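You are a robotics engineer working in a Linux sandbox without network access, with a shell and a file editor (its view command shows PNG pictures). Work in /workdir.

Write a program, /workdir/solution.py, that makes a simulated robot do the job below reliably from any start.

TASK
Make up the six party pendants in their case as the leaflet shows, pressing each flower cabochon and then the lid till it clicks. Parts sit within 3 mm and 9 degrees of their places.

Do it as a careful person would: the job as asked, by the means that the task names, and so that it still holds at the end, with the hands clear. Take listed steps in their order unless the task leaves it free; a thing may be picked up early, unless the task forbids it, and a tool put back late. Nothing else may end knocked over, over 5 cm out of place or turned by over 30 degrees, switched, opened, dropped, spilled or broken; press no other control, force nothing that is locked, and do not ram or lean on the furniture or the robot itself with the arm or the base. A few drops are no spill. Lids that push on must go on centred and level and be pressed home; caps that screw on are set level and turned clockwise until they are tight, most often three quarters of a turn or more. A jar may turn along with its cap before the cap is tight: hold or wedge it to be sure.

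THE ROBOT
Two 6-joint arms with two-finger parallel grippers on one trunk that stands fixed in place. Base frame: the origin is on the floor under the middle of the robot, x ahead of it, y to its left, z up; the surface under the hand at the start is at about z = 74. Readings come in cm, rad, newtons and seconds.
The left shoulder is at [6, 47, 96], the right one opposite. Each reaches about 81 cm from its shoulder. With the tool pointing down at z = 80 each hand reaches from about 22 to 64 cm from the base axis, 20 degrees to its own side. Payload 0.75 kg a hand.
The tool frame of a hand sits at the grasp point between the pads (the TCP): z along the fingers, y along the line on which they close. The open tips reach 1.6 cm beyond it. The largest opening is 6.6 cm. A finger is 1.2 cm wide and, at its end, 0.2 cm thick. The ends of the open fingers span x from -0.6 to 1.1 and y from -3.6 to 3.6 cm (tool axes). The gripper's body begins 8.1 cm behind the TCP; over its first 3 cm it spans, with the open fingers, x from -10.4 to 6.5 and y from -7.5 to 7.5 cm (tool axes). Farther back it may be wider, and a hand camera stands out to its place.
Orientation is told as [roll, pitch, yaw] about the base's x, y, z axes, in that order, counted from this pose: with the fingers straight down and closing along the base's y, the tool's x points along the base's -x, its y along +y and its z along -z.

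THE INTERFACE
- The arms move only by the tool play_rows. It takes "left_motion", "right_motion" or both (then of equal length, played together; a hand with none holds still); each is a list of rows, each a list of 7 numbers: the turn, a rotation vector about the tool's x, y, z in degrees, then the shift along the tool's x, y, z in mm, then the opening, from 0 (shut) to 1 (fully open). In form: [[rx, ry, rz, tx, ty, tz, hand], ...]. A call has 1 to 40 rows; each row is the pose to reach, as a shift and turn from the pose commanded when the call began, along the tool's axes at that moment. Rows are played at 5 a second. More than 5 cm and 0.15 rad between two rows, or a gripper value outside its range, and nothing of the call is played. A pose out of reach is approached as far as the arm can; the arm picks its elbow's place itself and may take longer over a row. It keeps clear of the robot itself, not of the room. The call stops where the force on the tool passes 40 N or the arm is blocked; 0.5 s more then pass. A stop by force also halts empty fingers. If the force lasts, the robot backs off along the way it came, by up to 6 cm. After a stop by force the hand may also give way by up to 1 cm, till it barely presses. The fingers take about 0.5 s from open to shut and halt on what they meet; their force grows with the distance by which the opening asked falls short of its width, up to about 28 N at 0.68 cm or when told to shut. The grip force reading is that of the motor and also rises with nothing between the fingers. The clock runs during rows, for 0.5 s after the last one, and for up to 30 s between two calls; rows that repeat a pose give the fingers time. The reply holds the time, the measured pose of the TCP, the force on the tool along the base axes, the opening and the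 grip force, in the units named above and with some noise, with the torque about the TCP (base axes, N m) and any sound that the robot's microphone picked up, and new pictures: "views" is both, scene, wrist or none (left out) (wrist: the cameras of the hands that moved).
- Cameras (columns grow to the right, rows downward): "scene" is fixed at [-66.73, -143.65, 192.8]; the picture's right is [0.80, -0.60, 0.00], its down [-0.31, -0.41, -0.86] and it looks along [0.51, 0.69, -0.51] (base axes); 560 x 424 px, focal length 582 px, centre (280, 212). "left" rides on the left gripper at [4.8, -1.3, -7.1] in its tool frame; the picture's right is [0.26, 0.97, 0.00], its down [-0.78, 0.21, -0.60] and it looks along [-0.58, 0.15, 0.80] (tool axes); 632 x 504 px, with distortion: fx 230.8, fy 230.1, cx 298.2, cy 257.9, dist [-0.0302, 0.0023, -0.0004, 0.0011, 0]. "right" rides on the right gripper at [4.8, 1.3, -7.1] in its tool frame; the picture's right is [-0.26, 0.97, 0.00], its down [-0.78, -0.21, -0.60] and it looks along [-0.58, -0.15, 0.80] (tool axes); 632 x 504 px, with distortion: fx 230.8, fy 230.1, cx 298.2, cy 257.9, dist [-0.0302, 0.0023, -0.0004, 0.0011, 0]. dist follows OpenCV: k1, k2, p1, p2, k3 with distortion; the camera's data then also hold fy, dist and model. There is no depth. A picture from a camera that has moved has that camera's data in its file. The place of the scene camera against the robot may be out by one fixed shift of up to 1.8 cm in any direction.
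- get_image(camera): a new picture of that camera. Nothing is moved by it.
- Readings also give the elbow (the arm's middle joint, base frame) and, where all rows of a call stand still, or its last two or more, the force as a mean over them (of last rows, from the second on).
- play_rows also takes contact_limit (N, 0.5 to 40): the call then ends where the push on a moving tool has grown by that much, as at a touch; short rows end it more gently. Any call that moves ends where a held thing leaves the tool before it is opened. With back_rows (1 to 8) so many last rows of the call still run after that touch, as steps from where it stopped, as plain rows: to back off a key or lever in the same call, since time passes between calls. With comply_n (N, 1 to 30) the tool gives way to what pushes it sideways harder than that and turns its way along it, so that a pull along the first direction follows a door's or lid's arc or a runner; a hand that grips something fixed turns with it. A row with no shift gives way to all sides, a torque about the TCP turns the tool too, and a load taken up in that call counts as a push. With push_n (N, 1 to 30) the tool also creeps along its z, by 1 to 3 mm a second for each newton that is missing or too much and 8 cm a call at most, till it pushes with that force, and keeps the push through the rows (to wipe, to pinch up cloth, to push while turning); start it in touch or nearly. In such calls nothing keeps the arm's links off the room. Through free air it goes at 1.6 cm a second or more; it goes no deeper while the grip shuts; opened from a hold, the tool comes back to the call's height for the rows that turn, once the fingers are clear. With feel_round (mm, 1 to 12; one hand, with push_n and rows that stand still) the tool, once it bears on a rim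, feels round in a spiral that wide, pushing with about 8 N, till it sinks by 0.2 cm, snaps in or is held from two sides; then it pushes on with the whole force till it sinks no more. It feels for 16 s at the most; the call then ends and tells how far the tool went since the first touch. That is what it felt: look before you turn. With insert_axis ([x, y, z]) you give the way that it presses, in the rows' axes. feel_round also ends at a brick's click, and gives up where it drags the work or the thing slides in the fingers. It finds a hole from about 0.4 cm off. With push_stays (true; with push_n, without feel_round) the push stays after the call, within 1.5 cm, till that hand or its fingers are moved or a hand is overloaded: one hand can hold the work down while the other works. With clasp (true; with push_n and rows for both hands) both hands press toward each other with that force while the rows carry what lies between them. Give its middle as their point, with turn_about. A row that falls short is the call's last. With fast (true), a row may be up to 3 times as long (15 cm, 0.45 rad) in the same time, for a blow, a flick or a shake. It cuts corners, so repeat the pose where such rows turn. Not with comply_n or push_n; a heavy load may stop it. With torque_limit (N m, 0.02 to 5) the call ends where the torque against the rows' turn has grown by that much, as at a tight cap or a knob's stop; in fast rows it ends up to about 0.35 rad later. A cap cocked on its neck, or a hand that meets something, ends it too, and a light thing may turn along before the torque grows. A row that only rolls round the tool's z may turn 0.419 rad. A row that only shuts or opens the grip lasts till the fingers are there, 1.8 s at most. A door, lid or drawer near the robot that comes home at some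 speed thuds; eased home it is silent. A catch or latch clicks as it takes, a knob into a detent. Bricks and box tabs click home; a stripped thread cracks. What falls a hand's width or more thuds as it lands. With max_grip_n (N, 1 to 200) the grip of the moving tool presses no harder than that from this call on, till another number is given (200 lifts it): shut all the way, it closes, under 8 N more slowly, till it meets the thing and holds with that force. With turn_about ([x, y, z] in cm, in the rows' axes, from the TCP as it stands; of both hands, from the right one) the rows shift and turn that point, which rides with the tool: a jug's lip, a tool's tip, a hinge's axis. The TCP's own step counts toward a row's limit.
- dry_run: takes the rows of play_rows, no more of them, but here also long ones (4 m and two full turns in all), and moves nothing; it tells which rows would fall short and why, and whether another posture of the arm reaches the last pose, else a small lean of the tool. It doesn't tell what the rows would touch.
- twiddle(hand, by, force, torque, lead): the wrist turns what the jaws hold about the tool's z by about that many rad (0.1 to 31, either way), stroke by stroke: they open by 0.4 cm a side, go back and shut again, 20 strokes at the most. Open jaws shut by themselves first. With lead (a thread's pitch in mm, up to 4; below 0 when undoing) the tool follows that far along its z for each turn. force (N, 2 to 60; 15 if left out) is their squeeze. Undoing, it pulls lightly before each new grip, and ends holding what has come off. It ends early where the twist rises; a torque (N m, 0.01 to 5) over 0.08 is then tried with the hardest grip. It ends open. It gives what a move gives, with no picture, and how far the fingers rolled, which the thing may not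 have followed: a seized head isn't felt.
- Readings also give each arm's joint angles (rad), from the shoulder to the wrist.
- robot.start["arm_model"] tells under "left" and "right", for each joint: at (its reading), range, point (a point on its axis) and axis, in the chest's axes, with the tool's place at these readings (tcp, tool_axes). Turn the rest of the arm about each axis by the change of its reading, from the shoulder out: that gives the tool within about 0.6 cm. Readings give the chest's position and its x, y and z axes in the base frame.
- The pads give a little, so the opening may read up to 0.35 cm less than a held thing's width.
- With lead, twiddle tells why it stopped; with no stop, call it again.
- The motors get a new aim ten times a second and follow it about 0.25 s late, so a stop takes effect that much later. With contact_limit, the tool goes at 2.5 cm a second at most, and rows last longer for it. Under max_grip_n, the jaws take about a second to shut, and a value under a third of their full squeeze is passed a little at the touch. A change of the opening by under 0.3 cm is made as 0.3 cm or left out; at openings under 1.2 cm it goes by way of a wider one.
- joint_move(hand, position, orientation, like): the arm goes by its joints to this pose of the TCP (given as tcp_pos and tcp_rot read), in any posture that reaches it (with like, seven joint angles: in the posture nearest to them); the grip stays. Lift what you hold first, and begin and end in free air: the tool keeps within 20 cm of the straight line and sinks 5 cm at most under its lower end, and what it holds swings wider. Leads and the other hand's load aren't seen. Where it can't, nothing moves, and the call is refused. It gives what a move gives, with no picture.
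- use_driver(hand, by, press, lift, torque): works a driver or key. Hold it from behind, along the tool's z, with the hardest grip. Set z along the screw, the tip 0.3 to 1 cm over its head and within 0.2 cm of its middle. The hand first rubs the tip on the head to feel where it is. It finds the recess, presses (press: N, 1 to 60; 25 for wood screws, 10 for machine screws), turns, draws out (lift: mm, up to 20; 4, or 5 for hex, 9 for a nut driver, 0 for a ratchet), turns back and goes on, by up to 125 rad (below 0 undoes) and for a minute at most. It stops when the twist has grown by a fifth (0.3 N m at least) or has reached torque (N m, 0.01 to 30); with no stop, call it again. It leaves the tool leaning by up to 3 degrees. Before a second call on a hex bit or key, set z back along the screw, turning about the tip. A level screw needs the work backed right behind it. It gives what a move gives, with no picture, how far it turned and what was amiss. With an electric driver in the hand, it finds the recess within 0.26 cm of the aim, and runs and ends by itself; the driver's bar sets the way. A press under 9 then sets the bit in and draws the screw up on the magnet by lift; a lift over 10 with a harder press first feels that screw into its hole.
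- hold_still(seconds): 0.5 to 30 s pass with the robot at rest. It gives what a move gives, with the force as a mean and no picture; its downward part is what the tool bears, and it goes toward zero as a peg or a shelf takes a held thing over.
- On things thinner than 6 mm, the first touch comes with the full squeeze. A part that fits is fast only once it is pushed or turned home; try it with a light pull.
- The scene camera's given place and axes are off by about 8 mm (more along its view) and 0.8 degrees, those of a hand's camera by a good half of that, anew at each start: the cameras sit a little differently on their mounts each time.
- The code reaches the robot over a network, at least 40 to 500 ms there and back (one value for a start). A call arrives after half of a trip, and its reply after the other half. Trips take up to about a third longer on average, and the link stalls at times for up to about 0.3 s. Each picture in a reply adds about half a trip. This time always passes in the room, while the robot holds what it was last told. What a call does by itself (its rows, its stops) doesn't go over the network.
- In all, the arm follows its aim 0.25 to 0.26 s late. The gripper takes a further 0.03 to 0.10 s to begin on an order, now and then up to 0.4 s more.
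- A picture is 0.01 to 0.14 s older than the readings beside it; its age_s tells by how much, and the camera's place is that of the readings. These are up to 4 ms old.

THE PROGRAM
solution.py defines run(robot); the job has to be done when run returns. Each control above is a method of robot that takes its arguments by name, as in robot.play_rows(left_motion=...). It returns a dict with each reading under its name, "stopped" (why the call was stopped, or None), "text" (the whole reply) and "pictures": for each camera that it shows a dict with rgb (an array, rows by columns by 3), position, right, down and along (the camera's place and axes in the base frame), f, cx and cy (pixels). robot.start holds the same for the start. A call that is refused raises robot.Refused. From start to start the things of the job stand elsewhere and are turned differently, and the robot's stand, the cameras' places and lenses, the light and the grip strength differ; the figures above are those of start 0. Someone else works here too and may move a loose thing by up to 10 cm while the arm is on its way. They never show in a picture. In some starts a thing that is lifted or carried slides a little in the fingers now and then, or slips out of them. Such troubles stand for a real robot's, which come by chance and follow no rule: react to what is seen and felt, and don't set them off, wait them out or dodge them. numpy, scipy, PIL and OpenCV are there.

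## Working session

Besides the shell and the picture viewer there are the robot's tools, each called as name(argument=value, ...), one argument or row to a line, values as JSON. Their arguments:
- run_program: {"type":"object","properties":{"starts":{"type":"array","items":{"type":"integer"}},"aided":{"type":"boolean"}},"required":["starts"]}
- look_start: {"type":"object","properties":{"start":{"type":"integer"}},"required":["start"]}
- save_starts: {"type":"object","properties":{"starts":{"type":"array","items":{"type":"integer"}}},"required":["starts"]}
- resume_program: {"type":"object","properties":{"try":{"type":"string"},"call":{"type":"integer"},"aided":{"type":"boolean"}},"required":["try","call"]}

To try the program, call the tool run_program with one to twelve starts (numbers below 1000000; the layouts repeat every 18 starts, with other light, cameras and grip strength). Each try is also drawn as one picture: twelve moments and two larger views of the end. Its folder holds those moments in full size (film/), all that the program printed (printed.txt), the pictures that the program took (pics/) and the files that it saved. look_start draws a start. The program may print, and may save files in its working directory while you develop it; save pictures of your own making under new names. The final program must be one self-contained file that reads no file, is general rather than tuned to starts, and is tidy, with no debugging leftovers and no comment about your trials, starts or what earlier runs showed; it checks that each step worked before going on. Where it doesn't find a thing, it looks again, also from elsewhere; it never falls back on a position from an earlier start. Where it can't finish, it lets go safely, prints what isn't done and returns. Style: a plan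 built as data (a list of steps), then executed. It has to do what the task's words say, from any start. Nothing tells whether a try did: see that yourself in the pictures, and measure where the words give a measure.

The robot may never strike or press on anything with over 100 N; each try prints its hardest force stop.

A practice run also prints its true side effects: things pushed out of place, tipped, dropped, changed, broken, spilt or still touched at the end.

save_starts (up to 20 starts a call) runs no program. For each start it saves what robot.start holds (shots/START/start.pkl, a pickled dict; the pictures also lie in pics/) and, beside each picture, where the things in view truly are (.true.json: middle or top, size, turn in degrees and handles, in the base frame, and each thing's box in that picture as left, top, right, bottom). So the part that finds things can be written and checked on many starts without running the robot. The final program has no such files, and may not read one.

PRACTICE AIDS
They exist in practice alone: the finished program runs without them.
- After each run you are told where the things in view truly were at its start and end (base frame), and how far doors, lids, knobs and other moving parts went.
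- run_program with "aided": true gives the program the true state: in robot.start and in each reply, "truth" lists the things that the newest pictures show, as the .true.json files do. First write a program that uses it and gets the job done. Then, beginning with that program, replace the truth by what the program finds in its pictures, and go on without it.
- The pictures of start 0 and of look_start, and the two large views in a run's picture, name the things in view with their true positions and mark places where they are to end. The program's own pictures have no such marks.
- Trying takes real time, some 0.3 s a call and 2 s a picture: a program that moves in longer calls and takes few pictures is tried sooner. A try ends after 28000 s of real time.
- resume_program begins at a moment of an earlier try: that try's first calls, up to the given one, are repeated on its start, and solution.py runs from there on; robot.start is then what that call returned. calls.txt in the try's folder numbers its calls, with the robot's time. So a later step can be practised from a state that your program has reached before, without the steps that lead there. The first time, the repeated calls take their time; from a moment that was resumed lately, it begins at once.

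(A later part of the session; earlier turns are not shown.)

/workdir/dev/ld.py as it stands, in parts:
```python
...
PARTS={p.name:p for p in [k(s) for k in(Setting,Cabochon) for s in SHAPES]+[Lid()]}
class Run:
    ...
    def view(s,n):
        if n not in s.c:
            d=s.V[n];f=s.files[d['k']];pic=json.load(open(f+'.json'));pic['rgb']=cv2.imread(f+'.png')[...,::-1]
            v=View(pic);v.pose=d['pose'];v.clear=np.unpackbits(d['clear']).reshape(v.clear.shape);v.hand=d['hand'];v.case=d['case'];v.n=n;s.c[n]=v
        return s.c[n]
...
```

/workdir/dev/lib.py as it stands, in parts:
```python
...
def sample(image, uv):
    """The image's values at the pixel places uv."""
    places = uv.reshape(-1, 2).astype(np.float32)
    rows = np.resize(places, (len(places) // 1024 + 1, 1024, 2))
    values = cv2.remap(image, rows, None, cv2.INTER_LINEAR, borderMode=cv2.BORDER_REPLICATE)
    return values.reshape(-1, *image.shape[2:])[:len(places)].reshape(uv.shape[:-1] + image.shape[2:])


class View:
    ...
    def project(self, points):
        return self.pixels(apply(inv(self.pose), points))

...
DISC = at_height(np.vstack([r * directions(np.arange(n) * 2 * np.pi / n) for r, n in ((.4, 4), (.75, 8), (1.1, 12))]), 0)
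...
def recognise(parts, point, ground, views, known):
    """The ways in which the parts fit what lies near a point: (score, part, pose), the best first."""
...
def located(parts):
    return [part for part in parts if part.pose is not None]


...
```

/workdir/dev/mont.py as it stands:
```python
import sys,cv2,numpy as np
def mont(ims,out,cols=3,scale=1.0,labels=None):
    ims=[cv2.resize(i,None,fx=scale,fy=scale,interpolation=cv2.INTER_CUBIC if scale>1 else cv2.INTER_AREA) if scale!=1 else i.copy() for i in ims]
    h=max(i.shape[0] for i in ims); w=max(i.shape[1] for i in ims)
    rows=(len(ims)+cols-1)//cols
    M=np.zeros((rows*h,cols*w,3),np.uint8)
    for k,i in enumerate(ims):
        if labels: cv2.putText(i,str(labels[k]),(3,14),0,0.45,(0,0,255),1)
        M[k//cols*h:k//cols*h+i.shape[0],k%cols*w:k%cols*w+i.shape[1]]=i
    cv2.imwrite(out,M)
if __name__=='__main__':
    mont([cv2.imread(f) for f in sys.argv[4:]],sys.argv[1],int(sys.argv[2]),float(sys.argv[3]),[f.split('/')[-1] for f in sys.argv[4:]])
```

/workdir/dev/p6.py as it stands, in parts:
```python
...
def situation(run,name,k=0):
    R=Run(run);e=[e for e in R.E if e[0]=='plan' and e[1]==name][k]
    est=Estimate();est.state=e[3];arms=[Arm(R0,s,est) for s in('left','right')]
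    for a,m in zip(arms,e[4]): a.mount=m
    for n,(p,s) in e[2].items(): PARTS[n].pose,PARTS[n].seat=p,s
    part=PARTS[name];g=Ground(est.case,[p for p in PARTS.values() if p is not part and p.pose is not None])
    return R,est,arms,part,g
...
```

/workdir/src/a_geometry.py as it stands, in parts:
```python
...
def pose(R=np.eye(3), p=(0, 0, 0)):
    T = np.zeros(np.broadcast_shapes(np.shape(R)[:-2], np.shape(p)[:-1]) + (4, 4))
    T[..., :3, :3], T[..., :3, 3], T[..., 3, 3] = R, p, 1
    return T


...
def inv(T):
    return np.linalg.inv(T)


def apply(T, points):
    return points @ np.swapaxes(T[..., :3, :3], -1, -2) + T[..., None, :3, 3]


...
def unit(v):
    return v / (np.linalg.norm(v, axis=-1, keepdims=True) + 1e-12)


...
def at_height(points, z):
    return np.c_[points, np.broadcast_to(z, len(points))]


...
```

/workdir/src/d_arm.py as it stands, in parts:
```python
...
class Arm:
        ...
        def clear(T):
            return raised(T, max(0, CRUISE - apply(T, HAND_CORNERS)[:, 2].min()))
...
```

View /tmp/o.png

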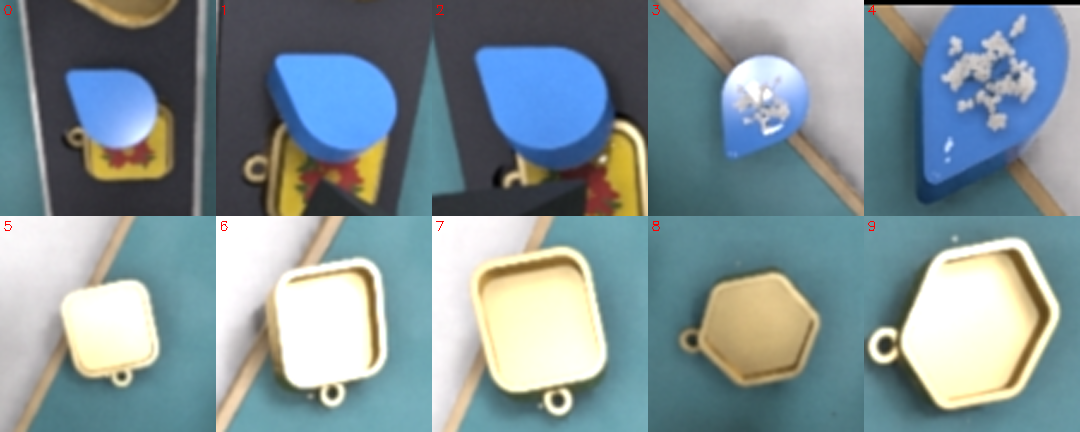

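```bash
cd /workdir/dev; cat > p9.py <<'E'
from ld import *
def detail(v):
    g=np.linalg.norm([cv2.Sobel(v.rgb,-1,*d)/8 for d in((1,0),(0,1))],axis=0).max(-1)
    return np.float32(np.clip(g/(v.rgb.max(-1)+60)/.03-.4,0,1))
def marks(p):
    return at_height(np.vstack([p.points[::2]-d*p.normals[::2] for d in (.28,.4)]),0) if isinstance(p,Setting) else .6*DISC
res={'s':[],'c':[]}
for run in sorted(glob.glob('/workdir/runs/01[89]*'))+['/workdir/runs/021_start6','/workdir/runs/021_start3']:
    R=Run(run.split('/')[-1]);E=[e for e in R.E if e[0]=='plan'][0]
    for name,(T,_) in E[2].items():
        if name=='lid' or T is None: continue
        e=min([e for e in R.E if e[0]=='recog'],key=lambda e:np.linalg.norm(e[1]-T[:2,3]));p=PARTS[name]
        ups=[unit(apply(inv(T),R.view(n).pose[None,:3,3]))[0,2] for n in e[2]]
        vals=[sample(detail(R.view(n)),R.view(n).project(apply(T,marks(p)+(0,0,p.wall*(u>0))))).mean() for n,u in zip(e[2],ups)]
        res['s' if 'sett' in name else 'c'].append((np.mean(vals),run[-11:],name[:6],np.array(vals),np.array(ups)))
    R.c.clear()
for k in res:
    r=sorted(res[k],key=lambda x:x[0]);print(k,len(r),np.percentile([x[0] for x in r],[10,50,90]));[print(*x[1:]) for x in r[:5]]
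R=Run('021_start6');e=[e for e in R.E if e[0]=='recog' and abs(e[1]-(3,3)).max()<.1][0];V=[R.view(n) for n in e[2]];p=PARTS['blue cabochon']
from p6 import situation
_,est,arms,part,g=situation('021_start6','blue cabochon',1);part.pose=None
T=recognise([p],np.array([3.75,6.25]),g,V,located(PARTS.values()))[0][2]
print([sample(detail(v),v.project(apply(T,marks(p)+(0,0,p.wall)))).mean() for v in V],[sample(detail(v),v.project(apply(T,at_height(np.vstack([p.points[::2]-d*p.normals[::2] for d in (.28,.4)]),p.wall)))).mean() for v in V])
E
python3 p9.py
```

```text
s 66 [0.44 0.48 0.52]
/021_start3 teardr [0.33 0.47 0.32] [0.97 0.86 0.69]
/018_start0 oval s [0.38 0.42 0.36] [0.99 0.82 0.76]
/019_start8 teardr [0.31 0.51 0.41] [0.96 0.92 0.96]
/021_start3 triang [0.4  0.46 0.39] [0.94 0.92 0.96]
019_start14 teardr [0.48 0.43 0.35] [0.99 0.87 0.9 ]
c 66 [0.65 0.74 0.86]
/018_start5 pink c [0.75 0.02 0.03] [0.95 0.96 0.92]
019_start14 red ca [0.84 0.29 0.67] [0.96 0.94 0.94]
/021_start3 green  [0.7  0.61 0.57] [0.99 0.85 0.89]
018_start16 pink c [0.74 0.54 0.63] [0.91 0.97 0.9 ]
018_start14 pink c [0.77 0.54 0.61] [0.98 0.93 0.9 ]
[np.float32(0.019591954), np.float32(0.0), np.float32(0.0)] [np.float32(0.14621955), np.float32(0.0), np.float32(0.0)]
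```

```bash
cd /workdir && ls && wc -l src/*.py && cat dev/build.sh && cat src/a_*.py src/b_*.py
```

```text
dev
pics
runs
shots
solution.py
src
start0
  161 src/a_geometry.py
   90 src/b_shapes.py
  268 src/c_vision.py
  303 src/d_arm.py
  310 src/e_parts.py
   97 src/f_plan.py
  179 src/g_scene.py
  259 src/h_job.py
 1667 total
#!/bin/bash
cd /workdir; cat src/[a-y]_*.py > dev/lib.py; (cat dev/lib.py dev/harness.py; echo "FAULTS={$1}") > solution.py; python3 -c "import solution"
"""Make up six party pendants in their case and close it.

Lengths are in cm, angles in rad.  The world frame sits on the middle of the project board's
top, x away from the robot.  A hand's frame has the tool's axes and sits between the fingertips.
"""
from collections import namedtuple
from contextlib import suppress
from functools import cached_property

import cv2
import numpy as np
from scipy.spatial.transform import Rotation


class Trouble(Exception):
    """A step did not work, and may be tried again."""


class DeadEnd(Exception):
    """A step cannot be done."""


# ---------------------------------------------------------------- poses

DOWN = np.diag([-1., 1., -1.])


def turn(axis, angle):
    """Rotation matrices about the x, y or z axis (0, 1, 2)."""
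    i, j = (axis + 1) % 3, (axis + 2) % 3
    R = np.zeros(np.shape(angle) + (3, 3))
    R[..., axis, axis] = 1
    R[..., i, i] = R[..., j, j] = np.cos(angle)
    R[..., j, i] = np.sin(angle)
    R[..., i, j] = -np.sin(angle)
    return R


def pose(R=np.eye(3), p=(0, 0, 0)):
    T = np.zeros(np.broadcast_shapes(np.shape(R)[:-2], np.shape(p)[:-1]) + (4, 4))
    T[..., :3, :3], T[..., :3, 3], T[..., 3, 3] = R, p, 1
    return T


def flat(x, y, yaw=0., z=0.):
    return pose(turn(2, yaw), np.stack(np.broadcast_arrays(x, y, z), -1))


def planar(x):
    return flat(x[..., 0], x[..., 1], x[..., 2])


def downward(x, y, z, yaw=0., pitch=0.):
    """A hand pose with the fingers down; a pitch raises the camera's side."""
    return pose(turn(2, yaw) @ DOWN @ turn(1, pitch), (x, y, z))


def raised(T, height):
    return pose(p=(0, 0, height)) @ T


def inv(T):
    return np.linalg.inv(T)


def apply(T, points):
    return points @ np.swapaxes(T[..., :3, :3], -1, -2) + T[..., None, :3, 3]


def rotation(vector):
    return Rotation.from_rotvec(vector).as_matrix()


def rotvec(T):
    return Rotation.from_matrix(T[:3, :3]).as_rotvec()


def nudge(x):
    """The pose of a small shift x[:3] and turn x[3:6]."""
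    return pose(rotation(x[..., 3:6]), x[..., :3])


def difference(A, B):
    """Shift and turn that lead from A to B, along A's axes."""
    D = inv(A) @ B
    return np.r_[D[:3, 3], rotvec(D)]


def distance(A, B):
    return np.linalg.norm(A[:2, 3] - B[:2, 3])


def yaw_of(T):
    return np.arctan2(T[1, 0] - T[0, 1], T[0, 0] + T[1, 1])


def tilt_of(T):
    return np.arccos(np.clip(T[2, 2], -1, 1))


def unit(v):
    return v / (np.linalg.norm(v, axis=-1, keepdims=True) + 1e-12)


def grid(*axes):
    return np.stack(np.meshgrid(*axes, indexing='ij'), -1).reshape(-1, len(axes))


def at_height(points, z):
    return np.c_[points, np.broadcast_to(z, len(points))]


def jacobian(function, x):
    y = function(x)
    return y, np.stack([(function(x + 1e-5 * e) - y) / 1e-5 for e in np.eye(len(x))], -1)


# ---------------------------------------------------------------- the arm's links

UPPER_ARM, FOREARM, WRIST, ELBOW_BEND = 30.585, 30., 20., .19595
TIPS = pose(p=(.2, 0, 1.6))
JOINT_STOPS = np.array([[-3.04, -1.8, .3, -3.04, -1.8, -3.04], [3.04, 1.21, 3.09, 3.04, 2.19, 3.04]])


def forward(q):
    """The TCP's pose, seen from the shoulder, at the joint angles q."""
    upper = turn(2, q[0]) @ turn(1, q[1] + ELBOW_BEND)
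    fore = turn(2, q[0]) @ turn(1, q[1] + q[2])
    R = fore @ turn(2, q[3]) @ turn(1, q[4]) @ turn(2, q[5])
    return pose(R, upper[:, 2] * UPPER_ARM + fore[:, 2] * FOREARM + R[:, 2] * WRIST)


def backward(T):
    """Joint angles for TCP poses; one out of reach is approached with the elbow almost straight."""
    wrist = T[..., :3, 3] - T[..., :3, 2] * WRIST
    swing = np.arctan2(wrist[..., 1], wrist[..., 0])
    span = (wrist ** 2).sum(-1) - UPPER_ARM ** 2 - FOREARM ** 2
    bend = np.arccos(np.clip(span / (2 * UPPER_ARM * FOREARM), -1, .975))
    lean = (np.arctan2(np.hypot(wrist[..., 0], wrist[..., 1]), wrist[..., 2])
            - np.arctan2(FOREARM * np.sin(bend), UPPER_ARM + FOREARM * np.cos(bend)))
    M = turn(1, -lean - bend) @ turn(2, -swing) @ T[..., :3, :3]
    return np.stack([swing, lean - ELBOW_BEND, bend + ELBOW_BEND,
                     np.arctan2(M[..., 1, 2], M[..., 0, 2]),
                     np.arccos(np.clip(M[..., 2, 2], -1, 1)),
                     np.arctan2(M[..., 2, 1], -M[..., 2, 0])], -1)


def joint_room(q):
    """How far the joints are inside the range in which the arm works well."""
    low, high = np.array([[-2.9, -1.6, .55, -2.6, .3, -2.95], [2.9, 1.18, 2.95, 2.6, 2.1, 2.95]])
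    return np.minimum(q - low, high - q).min(-1)


def levers(q):
    """How much the arm's weight bears on each joint, as a share of the most that it can."""
    out = np.sin(q[1] + ELBOW_BEND), np.sin(q[1] + q[2])
    hand = (turn(1, q[1] + q[2]) @ turn(2, q[3]) @ turn(1, q[4]))
    return np.array([0, .5 * out[0] + .4 * out[1] + .1 * hand[0, 2], .8 * out[1] + .2 * hand[0, 2],
                     out[1] * hand[1, 2], -hand[2, 0], 0])


# ---------------------------------------------------------------- the things' shapes

TABLE, TABLE_EDGE = -1.1, -18.7
BOARD_HALF, BOARD_BORDER = np.array([15.04, 34.1]), .42
CASE_HALF, INSERT_HALF = np.array([2.95, 17.5]), np.array([2.593, 17.14])
CASE_RIM, INSERT_TOP, RECESS_FLOOR, SETTING_FLOOR = .667, 1.386, .871, .33
RECESS_MARGIN, RECESS_PITCH, RECESS_SHIFT = .343, 5.6, -.292
NOTCH_RADIUS, LOOP_AHEAD = .491, .46
ANGLES = np.radians(np.arange(360) + .5)


def directions(angles):
    return np.stack([np.cos(angles), np.sin(angles)], -1)


def around(discs):
    """The outline round some discs (x, y, radius), as a function of its normal."""
    discs = np.array(discs, float)

    def outline(normals):
        chosen = discs[np.argmax(normals @ discs[:, :2].T + discs[:, 2], -1)]
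        return chosen[..., :2] + normals * chosen[..., 2:]
    return outline


def ellipse(*half):
    return lambda normals: unit(normals * half) * half


def rectangle(half, radius):
    return around([(*(sign * (half - radius)), radius) for sign in grid((1, -1), (1, -1))])


def beyond(points, half):
    """How far points lie outside a rectangle about the origin."""
    return (abs(points[..., :2]) - half).max(-1)


def trace(outline, margin, count):
    """Evenly spaced points on an outline grown by a margin, and their normals."""
    normals = directions(np.r_[ANGLES, ANGLES[0]])
    both = np.c_[outline(normals) + normals * margin, normals]
    length = np.r_[0, np.cumsum(np.linalg.norm(np.diff(both[:, :2], axis=0), axis=1))]
    marks = (np.arange(count) + .5) * length[-1] / count
    both = np.stack([np.interp(marks, length, column) for column in both.T], -1)
    return both[:, :2], unit(both[:, 2:])


class Shape:
    """A pendant's form: its cabochon's outline and colour, and its recess.  x points to the loop."""

    def __init__(self, name, slot, outline, symmetry, colour, rgb):
        self.name, self.outline, self.symmetry = name, outline, symmetry
        self.colour, self.rgb = colour, np.array(rgb, float)
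        ends = outline(directions(np.array([0, np.pi])))[:, 0]
        self.loop = np.array([ends[0] + LOOP_AHEAD, 0])
        self.recess = flat(RECESS_SHIFT - ends.mean(), (2.5 - slot) * RECESS_PITCH, z=RECESS_FLOOR)


def polygon(corners, radius, rounding):
    return around([(*(radius * d), rounding) for d in directions(np.arange(corners) * 2 * np.pi / corners)])


SHAPES = [
    Shape('round', 0, around([(0, 0, 1.354)]), 24, 'red', (200, 45, 45)),
    Shape('square', 1, rectangle(np.array([1.258, 1.258]), .449), 4, 'yellow', (205, 165, 35)),
    Shape('teardrop', 2, around([(-.338, 0, 1.183), (1.267, 0, .254)]), 1, 'blue', (55, 110, 185)),
    Shape('hexagon', 3, polygon(6, 1.145, .305), 6, 'pink', (205, 115, 145)),
    Shape('oval', 4, ellipse(1.52, 1.124), 2, 'purple', (130, 65, 165)),
    Shape('triangle', 5, polygon(3, 1.315, .426), 3, 'green', (70, 145, 70)),
]

# A finger, in the hand's frame with y counted outward from its pad: the corners along its
# silhouette, and two convex pieces that cover it.
FINGER_LINES = np.array([[(-2.07, .452, -4.6), (-.417, 0, 0)], [(-.417, 0, 0), (.417, 0, 0)],
                         [(.545, .222, 0), (1.119, 1.389, -2.8)]])
FINGER_PIECES = [
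    np.array([(-.417, 0, 0), (.417, 0, 0), (.545, .222, 0), (-.417, .222, 0), (-2.07, .452, -4.6),
              (-2.07, 2.2, -4.6), (1.49, 2.14, -4.6), (1.49, .45, -4.6)]),
    np.array([(1.45, .4, -4.4), (1.45, 2.1, -4.4), (2.1, .4, -5.3), (2.1, 2.4, -5.3), (2.4, .4, -6.3),
              (2.4, 2.6, -6.3), (2.4, .5, -9), (2.4, 3.5, -9), (-2.9, .5, -6.8), (-2.07, .45, -4.6),
              (-2.9, 3, -6.8), (-1.5, .4, -9.5)])]
FULL_OPENING = 6.6


def on_fingers(points, opening):
    """Points of the one finger and of its mirror image, in the hand's frame."""
    return [(points + (0, opening / 2, 0)) * (1, side, 1) for side in (1, -1)]
```

```bash
cd /workdir && cat src/c_*.py src/d_*.py
```

```text
# ---------------------------------------------------------------- pictures and edges

BRIGHT, DARK = (1 / 3, 1 / 3, 1 / 3), (-1 / 3, -1 / 3, -1 / 3)
TEAL, GOLD, PALE = (-1., .5, .5), (.7, .15, -.85), (-.5, -.1, .6)

Tint = namedtuple('Tint', 'hue breadth glare')
BOARD_CHROMA = np.array([-.38, .045])
SURFACE_POINTS = grid(np.arange(-18., 24), np.arange(-44., 45))


def chroma(rgb):
    """Red and blue against green, whatever the brightness."""
    level = np.log(rgb + 8)
    return level[..., ::2] - level[..., 1:2]


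def sample(image, uv):
    """The image's values at the pixel places uv."""
    places = uv.reshape(-1, 2).astype(np.float32)
    rows = np.resize(places, (len(places) // 1024 + 1, 1024, 2))
    values = cv2.remap(image, rows, None, cv2.INTER_LINEAR, borderMode=cv2.BORDER_REPLICATE)
    return values.reshape(-1, *image.shape[2:])[:len(places)].reshape(uv.shape[:-1] + image.shape[2:])


class View:
    """A hand camera's picture, its pose in the world, and which of its pixels are not hidden."""

    def __init__(self, picture):
        self.rgb = cv2.GaussianBlur(picture['rgb'].astype(np.float32), (0, 0), .6)
        self.focal = np.array([picture['f'], picture.get('fy', picture['f'])])
        self.centre = np.array([picture['cx'], picture['cy']])
        self.lens = picture.get('dist', [0] * 5)
        self.pose = np.eye(4)
        self.clear = np.zeros(self.rgb.shape[:2], np.uint8)
        self.clear[4:-4, 4:-4] = 1
        self.layers = {}

    @cached_property
    def colours(self):
        """Each pixel's hue, and from 0 to 1 how vivid and how pale it is beside the board's teal."""
        on_board = beyond(SURFACE_POINTS, BOARD_HALF) < 0
        uv = self.project(at_height(SURFACE_POINTS, np.where(on_board, 0, TABLE)))
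        casts = (chroma(sample(self.rgb, uv)) - on_board[:, None] * BOARD_CHROMA)[self.shows(uv)]
        c = chroma(self.rgb) - (np.median(casts, 0) if len(casts) else 0)
        teal = np.clip(c @ BOARD_CHROMA / (BOARD_CHROMA @ BOARD_CHROMA), 0, 1.5)
        vivid = np.clip((np.linalg.norm(c - teal[..., None] * BOARD_CHROMA, axis=-1) - .08) / .17, 0, 1)
        return np.float32([np.arctan2(c[..., 1], c[..., 0]), vivid, (1 - vivid) * np.clip(1.2 - 1.6 * teal, 0, 1)])

    def layer(self, mix, blur=0.):
        """One or several mixes of red, green and blue, or how much of a tint there is."""
        if (mix, blur) not in self.layers:
            if blur:
                image = cv2.GaussianBlur(self.layer(mix), (0, 0), blur)
            elif isinstance(mix, Tint):
                hue, vivid, pale = self.colours
                image = np.float32(vivid * np.exp((np.cos(hue - mix.hue) - 1) / mix.breadth ** 2) + mix.glare * pale)
            else:
                image = self.rgb @ np.float32(mix).T
            self.layers[mix, blur] = image
        return self.layers[mix, blur]

    def pixels(self, points):
        """Where points in the camera's frame show."""
        depth = np.maximum(points[..., 2], .2 * np.hypot(points[..., 0], points[..., 1]) + 1e-6)
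        x, y = points[..., 0] / depth, points[..., 1] / depth
        k1, k2, p1, p2, k3 = self.lens
        r = x * x + y * y
        gain = 1 + r * (k1 + r * (k2 + r * k3))
        return np.stack([x * gain + 2 * p1 * x * y + p2 * (r + 2 * x * x),
                         y * gain + p1 * (r + 2 * y * y) + 2 * p2 * x * y], -1) * self.focal + self.centre

    def project(self, points):
        return self.pixels(apply(inv(self.pose), points))

    def shows(self, uv):
        return sample(self.clear, uv) > 0

    def hide(self, points, margin=3):
        """Mark what the convex body round some points in the camera's frame covers."""
        hull = cv2.convexHull(np.round(self.pixels(points)).astype(np.int32))
        cv2.fillConvexPoly(self.clear, hull, 0)
        cv2.polylines(self.clear, [hull], True, 0, 2 * margin)

    def across(self, T, points, tangents):
        """Pixel places of edge points, and the picture's direction from outside to inside."""
        uv = self.pixels(apply(T, points))
        along = unit(self.pixels(apply(T, points + .01 * tangents)) - uv)
        return uv, along[..., ::-1] * (1, -1)


def find_steps(image, uv, normal, reach):
    """The rising step nearest to each pixel place along its normal: how far off, and how steep."""
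    marks = np.arange(-reach - 1, reach + 1.1, .5)
    line = uv[:, None] + normal[:, None] * marks[:, None]
    side = normal[:, None, ::-1] * (1, -1)
    profile = sum(sample(image, line + k * side) for k in (-1, 0, 1)) / 3
    slope = np.atleast_3d(profile[:, 2:] - profile[:, :-2]).max(2)
    before, at, after, marks = slope[:, :-2], slope[:, 1:-1], slope[:, 2:], marks[2:-2]
    peaks = np.where((at >= after) & (at > before), at, 0)
    k = np.argmax(np.minimum(peaks, 12) * np.exp(-.5 * (marks / reach) ** 2) + .02 * peaks, 1)
    pick = np.arange(len(k)), k
    bend = np.minimum(before[pick] - 2 * at[pick] + after[pick], -1e-6)
    return marks[k] + .25 * np.clip((before[pick] - after[pick]) / bend, -1, 1), peaks[pick]


def flat_edge(points, normals, z):
    """Level edge points whose normals point to the side where the layer is low."""
    return at_height(points, z), at_height(normals[:, ::-1] * (-1, 1), 0)


def facing(eye, points, normals):
    return ((eye[:2] - points) * normals).sum(1) > 0


def fit(targets, covariance, reaches, start=0., noise=.7):
    """Fit unknowns x, at first 0 with the given covariance, so that edges lie on a picture's steps.

    A target is (view, edges, place): place(x) is the thing's pose in the camera's frame, and
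    edges(eye) lists (layer, points, tangents) as seen from eye.  Returns x, its covariance, and
    for each target how many edge points were in view and how many of them were met.
    """
    x, prior = np.zeros(len(covariance)) + start, np.linalg.inv(covariance)
    for reach in reaches:
        matches, seen = [], []
        for view, edges, place in targets:
            T, found = place(x), [np.zeros((0, 7))]
            seen.append(0)
            for mix, points, tangents in edges(inv(T)[:3, 3]):
                uv, normal = view.across(T, points, tangents)
                shown = view.shows(uv)
                if shown.any():
                    off, steep = find_steps(view.layer(mix), uv[shown], normal[shown], reach)
                    rows = np.c_[points[shown], uv[shown] + normal[shown] * off[:, None], normal[shown]]
                    found.append(rows[steep > 3])
                    seen[-1] += shown.sum()
            matches.append(np.vstack(found))

        def misses(x):
            return np.concatenate([((view.pixels(apply(place(x), m[:, :3])) - m[:, 3:5]) * m[:, 5:]).sum(1)
                                   for (view, _, place), m in zip(targets, matches)])
        r, J = jacobian(misses, x)
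        step = np.zeros(len(x))
        for _ in range(4):
            weight = 1 / (1 + ((r + J @ step) / (.25 * reach)) ** 2) / max(noise, .3 * reach) ** 2
            information = J.T @ (J * weight[:, None]) + prior
            step = -np.linalg.solve(information, J.T @ (weight * r) + prior @ x)
        x = x + step
    hits = np.split(abs(misses(x)) < .7, np.cumsum([len(m) for m in matches])[:-1])
    return x, np.linalg.inv(information), np.array(seen), np.array([hit.sum() for hit in hits])


def contrast(targets, xs, width):
    """For many values of the unknowns: how well the edges lie on steps, within about width pixels."""
    total = np.zeros(len(xs))
    for view, edges, place in targets:
        poses = place(xs)
        for mix, points, tangents in edges(inv(poses[0])[:3, 3]):
            uv, normal = view.across(poses, points[::2], tangents[::2])
            image = view.layer(mix, .5 * width)
            rise = sample(image, uv + width * normal) - sample(image, uv - width * normal)
            total += (np.tanh(np.atleast_3d(rise).max(2) / 25) * view.shows(uv)).sum(1)
    return total


def explore(targets, covariance, widths, count=600):
    """A first value for fit(), from ever narrower random draws."""
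    random = np.random.default_rng(0)
    best = np.zeros((1, len(covariance)))
    spread = 1.3 * np.linalg.cholesky(covariance).T
    for width in widths:
        xs = np.vstack([best, best[random.integers(len(best), size=count)]
                        + random.normal(size=(count, len(covariance))) @ spread])
        best = xs[np.argsort(-contrast(targets, xs, width))[:6]]
        spread = spread * .45
    return best[0]


class Chart:
    """The work area from above, on a level plane."""
    CORNER, SIZE = np.array([-30., -50.]), np.array([60, 100])

    def __init__(self, z, scale):
        self.scale, self.shape = scale, tuple(self.SIZE * scale)
        self.points = at_height(self.place(grid(*map(np.arange, self.shape))), z)

    def place(self, cells):
        return self.CORNER + np.asarray(cells) / self.scale

    def draw(self, view):
        """The view's colours on the plane, and where it shows them."""
        uv = view.project(self.points).reshape(*self.shape, 2)
        return sample(view.rgb, uv), view.shows(uv)


def spot(views, edges, z, blur, yaws, within=np.inf):
    """The level pose at which a large thing's edges match the views best, anywhere within a rectangle."""
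    chart = Chart(z, 3)
    groups = edges(np.array([0, 0, 50.]))
    slopes = {mix: np.zeros((*chart.shape, 2), np.float32) for mix, _, _ in groups}
    for view in views:
        rgb, shown = chart.draw(view)
        shown = cv2.erode(shown.astype(np.uint8), np.ones((5, 5)))
        for mix in slopes:
            slopes[mix] += np.tanh(np.dstack(np.gradient(rgb @ np.float32(mix))) / 10) * shown[..., None]
    half = int(max(np.linalg.norm(points, axis=1).max() for _, points, _ in groups) * chart.scale) + 2
    slopes = {mix: np.pad(cv2.GaussianBlur(image, (0, 0), blur * chart.scale), ((half,) * 2, (half,) * 2, (0, 0)))
              for mix, image in slopes.items()}
    best = -np.inf, None
    for yaw in yaws:
        stencils = {mix: np.zeros((2 * half + 1, 2 * half + 1, 2), np.float32) for mix in slopes}
        for mix, points, tangents in groups:
            cells = np.round(points @ turn(2, yaw).T * chart.scale).astype(int) + half
            stencils[mix][cells[:, 0], cells[:, 1]] += (tangents @ turn(2, yaw + np.pi / 2).T)[:, :2]
        score = sum(cv2.matchTemplate(slopes[mix], stencils[mix], cv2.TM_CCORR) for mix in slopes)
        score[beyond(chart.points, within).reshape(chart.shape) > 0] = -np.inf
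        if score.max() > best[0]:
            best = score.max(), np.r_[chart.place(np.unravel_index(score.argmax(), score.shape)), yaw]
    return best[1]


def finger_edges(opening):
    shares = np.linspace(.08, .92, 12)[:, None]
    points = np.vstack([a + (b - a) * shares for a, b in FINGER_LINES])
    tangents = np.repeat(FINGER_LINES[:, 1] - FINGER_LINES[:, 0], len(shares), 0)
    both = np.vstack(on_fingers(points, opening)), np.vstack([-tangents, tangents * (1, -1, 1)])
    return lambda eye: [(DARK, *both)]


BOARD_OUTLINE = trace(rectangle(BOARD_HALF - BOARD_BORDER, .01), 0, 300)
INSERT_OUTLINE = trace(rectangle(INSERT_HALF, .2), 0, 200)


def board_edges(eye):
    points, normals = BOARD_OUTLINE
    sight = at_height(points, 0) - eye
    bleed = .0018 * np.linalg.norm(sight, axis=1, keepdims=True)
    return [(TEAL, *flat_edge(points - normals * bleed, normals, 0))]


def recess_outline(shape):
    points, normals = trace(shape.outline, RECESS_MARGIN, 48)
    keep = (points[:, 0] < 0) | (abs(points[:, 1]) > .6)
    notch = directions(np.linspace(-1.3, 1.3, 7))
    points = np.vstack([points[keep], shape.loop + NOTCH_RADIUS * notch])
    return points + shape.recess[:2, 3], np.vstack([normals[keep], notch])


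RECESS_OUTLINES = {shape: recess_outline(shape) for shape in SHAPES}


def case_edges(empty):
    """The dark insert's outline, and the light floors of the empty recesses."""
    def edges(eye):
        points, normals = INSERT_OUTLINE
        found = [(DARK, *flat_edge(points, normals, np.where(facing(eye, points, normals), CASE_RIM, INSERT_TOP)))]
        for points, normals in (RECESS_OUTLINES[shape] for shape in empty):
            heights = np.where(facing(eye, points, normals), INSERT_TOP, RECESS_FLOOR)
            found.append((BRIGHT, *flat_edge(points, normals, heights)))
        return found
    return edges


def content_edges(parts):
    """The edges of parts that sit in the case."""
    return lambda eye: [(mix, apply(part.seat, points), tangents @ part.seat[:3, :3].T) for part in parts
                        for mix, points, tangents in part.edges(apply(inv(part.seat), eye[None])[0])]


# ---------------------------------------------------------------- where everything is

# What sets a hand apart from its readings: each joint's offset, gain and sag, the pose of the
# arm's base, that of the hand on the wrist, and a small part that changes from place to place.
ARM_SPREAD = np.r_[.03, .025, .025, .05, .035, .08, [.008] * 6, 1e-6, [.01] * 4, 1e-6,
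                   .6, .6, 1., .01, .01, .01, .15, .1, .15, [.008] * 3, [.025] * 3, [.001] * 3]
ARM_STATE = {'left': np.arange(36), 'right': np.arange(36, 72)}
BOARD_STATE, CASE_STATE = np.arange(72, 75), np.arange(75, 78)
TABLE_HEIGHT, WORK_AHEAD = 74., 46.


class Estimate:
    """A Kalman filter over both arms' errors, the board's pose before the robot and the case's on the board."""

    def __init__(self):
        self.state = np.zeros(78)
        self.state[BOARD_STATE] = WORK_AHEAD, 0, 0
        self.covariance = np.diag(np.r_[ARM_SPREAD, ARM_SPREAD, [2, 2, .06, .5, .5, .03]] ** 2)

    @property
    def board(self):
        return planar(self.state[BOARD_STATE])

    @property
    def case(self):
        return planar(self.state[CASE_STATE])

    def loosen(self, indices, spread):
        self.covariance[indices, indices] += np.square(spread)

    def fade(self, indices, spread, kept):
        """Keep only a share of what is known about a passing error."""
        self.state[indices] *= kept
        self.covariance[indices] *= kept
        self.covariance[:, indices] *= kept
        self.loosen(indices, spread * np.sqrt(1 - kept ** 2))

    def update(self, J, x, covariance):
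        """Take in a fitted value and covariance of the unknowns J @ state."""
        before = J @ self.covariance @ J.T
        gain = np.linalg.solve(before, J @ self.covariance).T
        self.state = self.state + gain @ x
        self.covariance = self.covariance - gain @ (before - covariance) @ gain.T
        self.covariance = (self.covariance + self.covariance.T) / 2


# ---------------------------------------------------------------- one arm

# The corners of the fingers, of the camera and of the gripper's body, in the hand's frame.
HAND_CORNERS = np.vstack([*on_fingers(FINGER_PIECES[0], 4.), grid((-10.6, 6.3), (-7.5, 7.5), (-9.7, -13.)),
                          grid((3.5, 6.3), (-3., 3.), (-8.,))])
CRUISE, STRAIGHT_ELBOW = 4., .38
STAND_FRONT, LEAFLET_FRONT = 18., 24.
ATTITUDES = np.array([downward(0, 0, 0, yaw, pitch)[:3, :3]
                      for yaw, pitch in grid(np.radians(np.arange(0, 360, 15)), np.linspace(-.7, .7, 15))])
JOINT_SETS = grid(*[(False, True)] * 6)[1:]
STIFFNESS = np.array([4300, 26500, 22700, 1040, 3700, 1040])
JOINT_SCATTER = np.array([.001, .003, .003, .003, .003, .003])
FAR_OFF = np.array([2.5, 2.5, 3, .25, .25, .25])


class Arm:
    """Moves one hand by its true pose in the world, against its joints' friction."""

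    def __init__(self, robot, side, estimate):
        self.robot, self.side, self.estimate = robot, side, estimate
        self.indices = np.r_[ARM_STATE[side], BOARD_STATE]
        start = robot.start
        self.shoulder = pose(p=np.add(start['chest position'], start['arm_model'][side]['point'][1]))
        self.base = raised(self.shoulder, TABLE - TABLE_HEIGHT)
        self.read(start)
        picture = start['pictures'][side]
        axes = Rotation.from_matrix(np.transpose([picture[k] for k in ('right', 'down', 'along')]))
        self.mount = inv(self.shoulder @ forward(self.q) @ TIPS) @ pose(axes.as_matrix(), picture['position'])
        self.command, self.grip = self.q, FULL_OPENING
        self.way = np.zeros(6, int)
        self.learnt = np.zeros((2, 6))
        self.last_look, self.looks = self.q, 0
        self.load = self.held = self.source = None
        self.clicks = 0

    def call(self, control, **arguments):
        try:
            self.read(getattr(self.robot, control)(**arguments))
        except self.robot.Refused as refusal:
            raise Trouble(f'the {self.side} arm refused a move ({refusal})') from None
        self.clicks += any(sound in str(self.reply.get('heard')) for sound in ('snap', 'click'))

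    def read(self, reply):
        R = Rotation.from_euler('xyz', reply[self.side + '_tcp_rot']).as_matrix() @ DOWN
        self.q = backward(inv(self.shoulder) @ pose(R, reply[self.side + '_tcp_pos']))
        self.opening = reply[self.side + '_gripper_width']
        self.reply = reply

    def errors(self):
        return self.estimate.state[self.indices]

    def root(self, e):
        return inv(planar(e[36:])) @ self.base @ nudge(e[18:24])

    def hand(self, q=None, errors=None):
        """The hand's true pose at the joint readings q."""
        q, e = self.q if q is None else q, self.errors() if errors is None else errors
        return self.root(e) @ forward(q + self.bending(q, e)) @ TIPS @ nudge(e[24:30] + e[30:36])

    @staticmethod
    def bending(q, e):
        return e[:6] + e[6:12] * (q - (0, .5, 1.4, 0, 1.2, 0)) + e[12:18] * (levers(q) - (0, .8, .8, 0, 0, 0))

    def rough_joints(self, T):
        e = self.errors()
        return backward(inv(self.root(e)) @ T @ inv(TIPS @ nudge(e[24:30] + e[30:36]))) - e[:6]

    def joints(self, T):
        """The joint readings at which the hand is truly at T."""
        q, e = self.rough_joints(T), self.errors()
        return q + e[:6] - self.bending(q, e)

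    def lag(self, q, way):
        """How far friction and weight keep each joint from its command, moving up (0) or down (1) in angle."""
        load = levers(q)
        usual = np.array([(-.002, .007, -.003, -.001, -.003, -.004),
                          (.002, .01 + .04 * load[1], .012, .002, .004, .004)])
        return (usual + self.learnt)[way, np.arange(6)]

    def play(self, commands, grip=None, rest=1, **options):
        """Play joint commands, with as many rows between them as the limits of a row ask for."""
        self.grip = self.grip if grip is None else grip
        commands, queue = np.clip(commands, *JOINT_STOPS), []
        for a, b in zip([self.command, *commands], commands):
            step = difference(forward(a), forward(b))
            count = int(max(np.linalg.norm(step[:3]) / 4, np.linalg.norm(step[3:]) / .12, abs(b - a).max() / .15)) + 1
            queue += [a + (b - a) * (k + 1) / count for k in range(count)]
        queue += queue[-1:] * rest
        for first in range(0, len(queue), 20):
            part = queue[first:first + 20]
            steps = [difference(forward(self.command), forward(q)) for q in part]
            rows = [[*np.degrees(s[3:]), *(10 * s[:3]), self.grip / FULL_OPENING] for s in steps]
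            self.call('play_rows', **{self.side + '_motion': np.array(rows).tolist()}, **options)
            self.command = part[-1]
            if self.reply['stopped'] or 'out of reach' in self.reply['text']:
                self.command = self.q
                raise Trouble(f'the {self.side} arm was held up ({self.reply["stopped"] or "out of reach"})')

    def follow(self, path, moving=None, **options):
        """Go through joint readings, leading each joint by its lag."""
        commands, before = [], self.q
        moving = np.ones(6, bool) if moving is None else moving
        for q in path:
            self.way = np.where(moving & (abs(q - before) > 5e-4), q < before, self.way)
            commands.append(np.where(moving, q - self.lag(q, self.way), self.command))
            before = q
        self.play(commands, **options)
        self.learnt[self.way, np.arange(6)] += .4 * np.clip(self.q - path[-1], -.01, .01) * moving
        self.learnt = np.clip(self.learnt, -.018, .018)

    def anchor(self, T):
        """Go to T by the joints, which also makes the commanded pose known."""
        q = np.clip(self.joints(T), *JOINT_STOPS)
        tcp = self.shoulder @ forward(q)
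        self.call('joint_move', hand=self.side, position=tcp[:3, 3].tolist(),
                  orientation=Rotation.from_matrix(tcp[:3, :3] @ DOWN).as_euler('xyz').tolist(),
                  like=list(self.reply[self.side + '_joint angles']))
        self.command = q

    def back_off(self):
        """Rise from whatever the hand touches."""
        if self.hand()[2, 3] < 2 * CRUISE:
            self.play([self.joints(raised(self.hand(), 4.))])
        self.anchor(raised(self.hand(), 1.))

    def line(self, A, B):
        """Joint readings along the straight way between two hand poses."""
        step = difference(A, B)
        count = int(max(np.linalg.norm(step[:3]) / 2.5, np.linalg.norm(step[3:]) / .1)) + 1
        return [self.joints(A @ nudge(step * (k + 1) / count)) for k in range(count)]

    def glide(self, T, **options):
        self.follow(self.line(self.hand(), T), **options)

    def travel(self, T, **options):
        """Rise clear of everything, swing over and come down to T."""
        def clear(T):
            return raised(T, max(0, CRUISE - apply(T, HAND_CORNERS)[:, 2].min()))
        here = self.hand()
        a, b = self.joints(clear(here)), self.joints(clear(T))
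        count = int(max(distance(here, T) / 3.2, abs(b - a).max() / .1)) + 1
        path = [self.joints(clear(self.hand(a + (b - a) * (k + 1) / count))) for k in range(count)]
        rise = self.line(here, clear(here)) if clear(here)[2, 3] > here[2, 3] else []
        sink = self.line(clear(T), T) if clear(T)[2, 3] > T[2, 3] else []
        self.follow(rise + path + sink, **options)

    def correction(self, miss, J):
        """The joints to move, and their steps: few joints, since each one that moves adds its own scatter."""
        def cost(moving, step):
            straightens = step[2] < min(STRAIGHT_ELBOW - self.q[2], 0)
            return sum(np.sum(v ** 2) for v in (J @ step + miss, J * moving * JOINT_SCATTER, step / .1, 1e3 * straightens))
        ways = [(moving, np.linalg.lstsq(J * moving, -miss, rcond=None)[0]) for moving in JOINT_SETS]
        return min(ways, key=lambda way: cost(*way))

    def settle(self, goal, tolerance, held=np.eye(4), tries=14):
        """Correct the joints until a frame held in the hand is within a tolerance along and about goal's axes."""
        learnt = self.learnt.copy()
        for attempt in range(tries + 1):
            miss, J = jacobian(lambda q: difference(goal, self.hand(q) @ held) / tolerance, self.q)
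            if np.linalg.norm(miss) < 1 + 2 * (attempt / tries) ** 3:
                return
            if attempt == tries or (abs(miss * tolerance) > FAR_OFF).any():
                break
            moving, step = self.correction(miss, J)
            self.follow([self.q + step], moving, rest=0)
        self.learnt = learnt
        raise Trouble(f'the {self.side} hand did not get to its place')

    def room(self, T):
        """How far the joints are inside their ranges at hand poses; below 0 also near the stand or the leaflet."""
        corners = apply(T, HAND_CORNERS)
        x, z = corners[..., 0], corners[..., 2]
        free = np.minimum(x + self.estimate.state[BOARD_STATE][0] - STAND_FRONT + np.maximum(z - 14, 0),
                          LEAFLET_FRONT + .35 * z - x).min(-1)
        return np.minimum(joint_room(self.rough_joints(T)), free)

    def aim(self, point, away, offsets=((0, 0),)):
        """A cost and the best hand poses for seeing a point from above, from some distance and with offsets."""
        sight = self.mount[:3, :3] @ unit(np.array([0, -.45, 1]))
        extra, R = np.repeat([0, 4, 9], len(ATTITUDES)), np.tile(ATTITUDES, (3, 1, 1))
        seen = self.mount[:3, 3] + (away + extra[:, None]) * sight
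        poses = np.array([pose(R, point - np.einsum('kij,kj->ki', R, seen + (x, y, 0))) for x, y in offsets])
        room, swing = self.room(poses).min(0), abs(self.rough_joints(poses[0]) - self.q).max(1)
        low = apply(poses, HAND_CORNERS)[..., 2].min((0, 2)) < CRUISE - .5
        cost = (np.arccos(-(R @ sight)[:, 2]) + .1 * extra + .08 * swing - np.minimum(room, .25)
                + 9 * (low | (room < 0)))
        return cost.min(), poses[:, cost.argmin()]

    def push(self, T, force):
        """Bear down at T with about that many newtons, by bending the soft joints."""
        q = self.joints(T)
        rise = jacobian(lambda q: self.hand(q)[2:3, 3], q)[1][0]
        sag = self.lag(q, (rise > 0).astype(int)) * (np.arange(6) == 1)
        self.play([q - sag - rise * force / STIFFNESS], rest=2)

    def set_grip(self, opening, **options):
        self.play([self.command], grip=opening, rest=1, **options)

    def picture(self):
        self.play([self.command], rest=0, views='wrist')
        return self.reply['pictures'][self.side]

    def view(self):
        view = View(self.picture())
        view.pose = self.hand() @ self.mount
        view.clear[430:] = 0
        for piece in FINGER_PIECES:
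            for points in on_fingers(piece, self.opening):
                view.hide(apply(inv(self.mount), points))
        return view

    def find_mount(self, shots):
        """Fit the camera's place on the hand to pictures of the fingers at several openings."""
        def place(x):
            return inv(self.mount @ nudge(x))
        targets = [(View(picture), finger_edges(opening), place) for picture, opening in shots]
        covariance = np.diag([.5] * 3 + [.007] * 3) ** 2
        start = explore(targets, covariance, (10, 7, 5, 3))
        x, _, seen, met = fit(targets, covariance, (8, 6, 4, 3, 2, 2), start, noise=.3)
        if met.sum() < .7 * seen.sum():
            return False
        self.mount = self.mount @ nudge(x)
        return True

    def register(self, view, case_edges, content_edges):
        """Refine the estimate by the board's and the case's edges in a view.

        Tells whether the case was met where expected, or None if too little of it shows.
        """
        estimate = self.estimate
        estimate.fade(self.indices[30:36], ARM_SPREAD[30:], np.exp(-np.linalg.norm(self.q - self.last_look) / .25 - .05))
        estimate.loosen(self.indices[:30], ARM_SPREAD[:30] * (.3 * .5 ** self.looks + .002))
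        estimate.loosen(CASE_STATE, (.01, .01, .0005))
        self.last_look, self.looks = self.q, self.looks + 1
        camera, case = self.hand() @ self.mount, estimate.state[CASE_STATE]
        J = np.zeros((9, 78))
        J[:6, self.indices] = jacobian(lambda e: difference(camera, self.hand(errors=e) @ self.mount), self.errors())[1]
        J[6:, CASE_STATE] = np.eye(3)
        targets = [(view, board_edges, lambda x: inv(camera @ nudge(x)))]
        targets += [(view, edges, lambda x: inv(camera @ nudge(x)) @ planar(case + x[..., 6:]))
                    for edges in (case_edges, content_edges)]
        for attempt in range(3):
            covariance = J @ estimate.covariance @ J.T
            shift, swing = np.diag(covariance)[[0, 1, 2, 6, 7]].sum(), np.diag(covariance)[3:6].sum()
            unsure = attempt == 1 or np.sqrt(swing + shift / camera[2, 3] ** 2) > .025
            used = targets[:1] if attempt == 2 else targets
            start = explore(used, covariance, (12, 8, 5, 3)) if unsure else 0.
            x, after, seen, met = fit(used, covariance, (8, 6, 4, 3, 2, 2)[0 if unsure else 2:], start)
            if attempt == 2 or seen[1] < 40 or met[1] > .6 * seen[1]:
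                break
            estimate.loosen(CASE_STATE, (.4, .4, .02))
        self.info = unsure, attempt, seen, met
        estimate.update(J, x, after)
        view.pose = self.hand() @ self.mount
        return False if attempt == 2 else None if seen[1] < 40 else True
```

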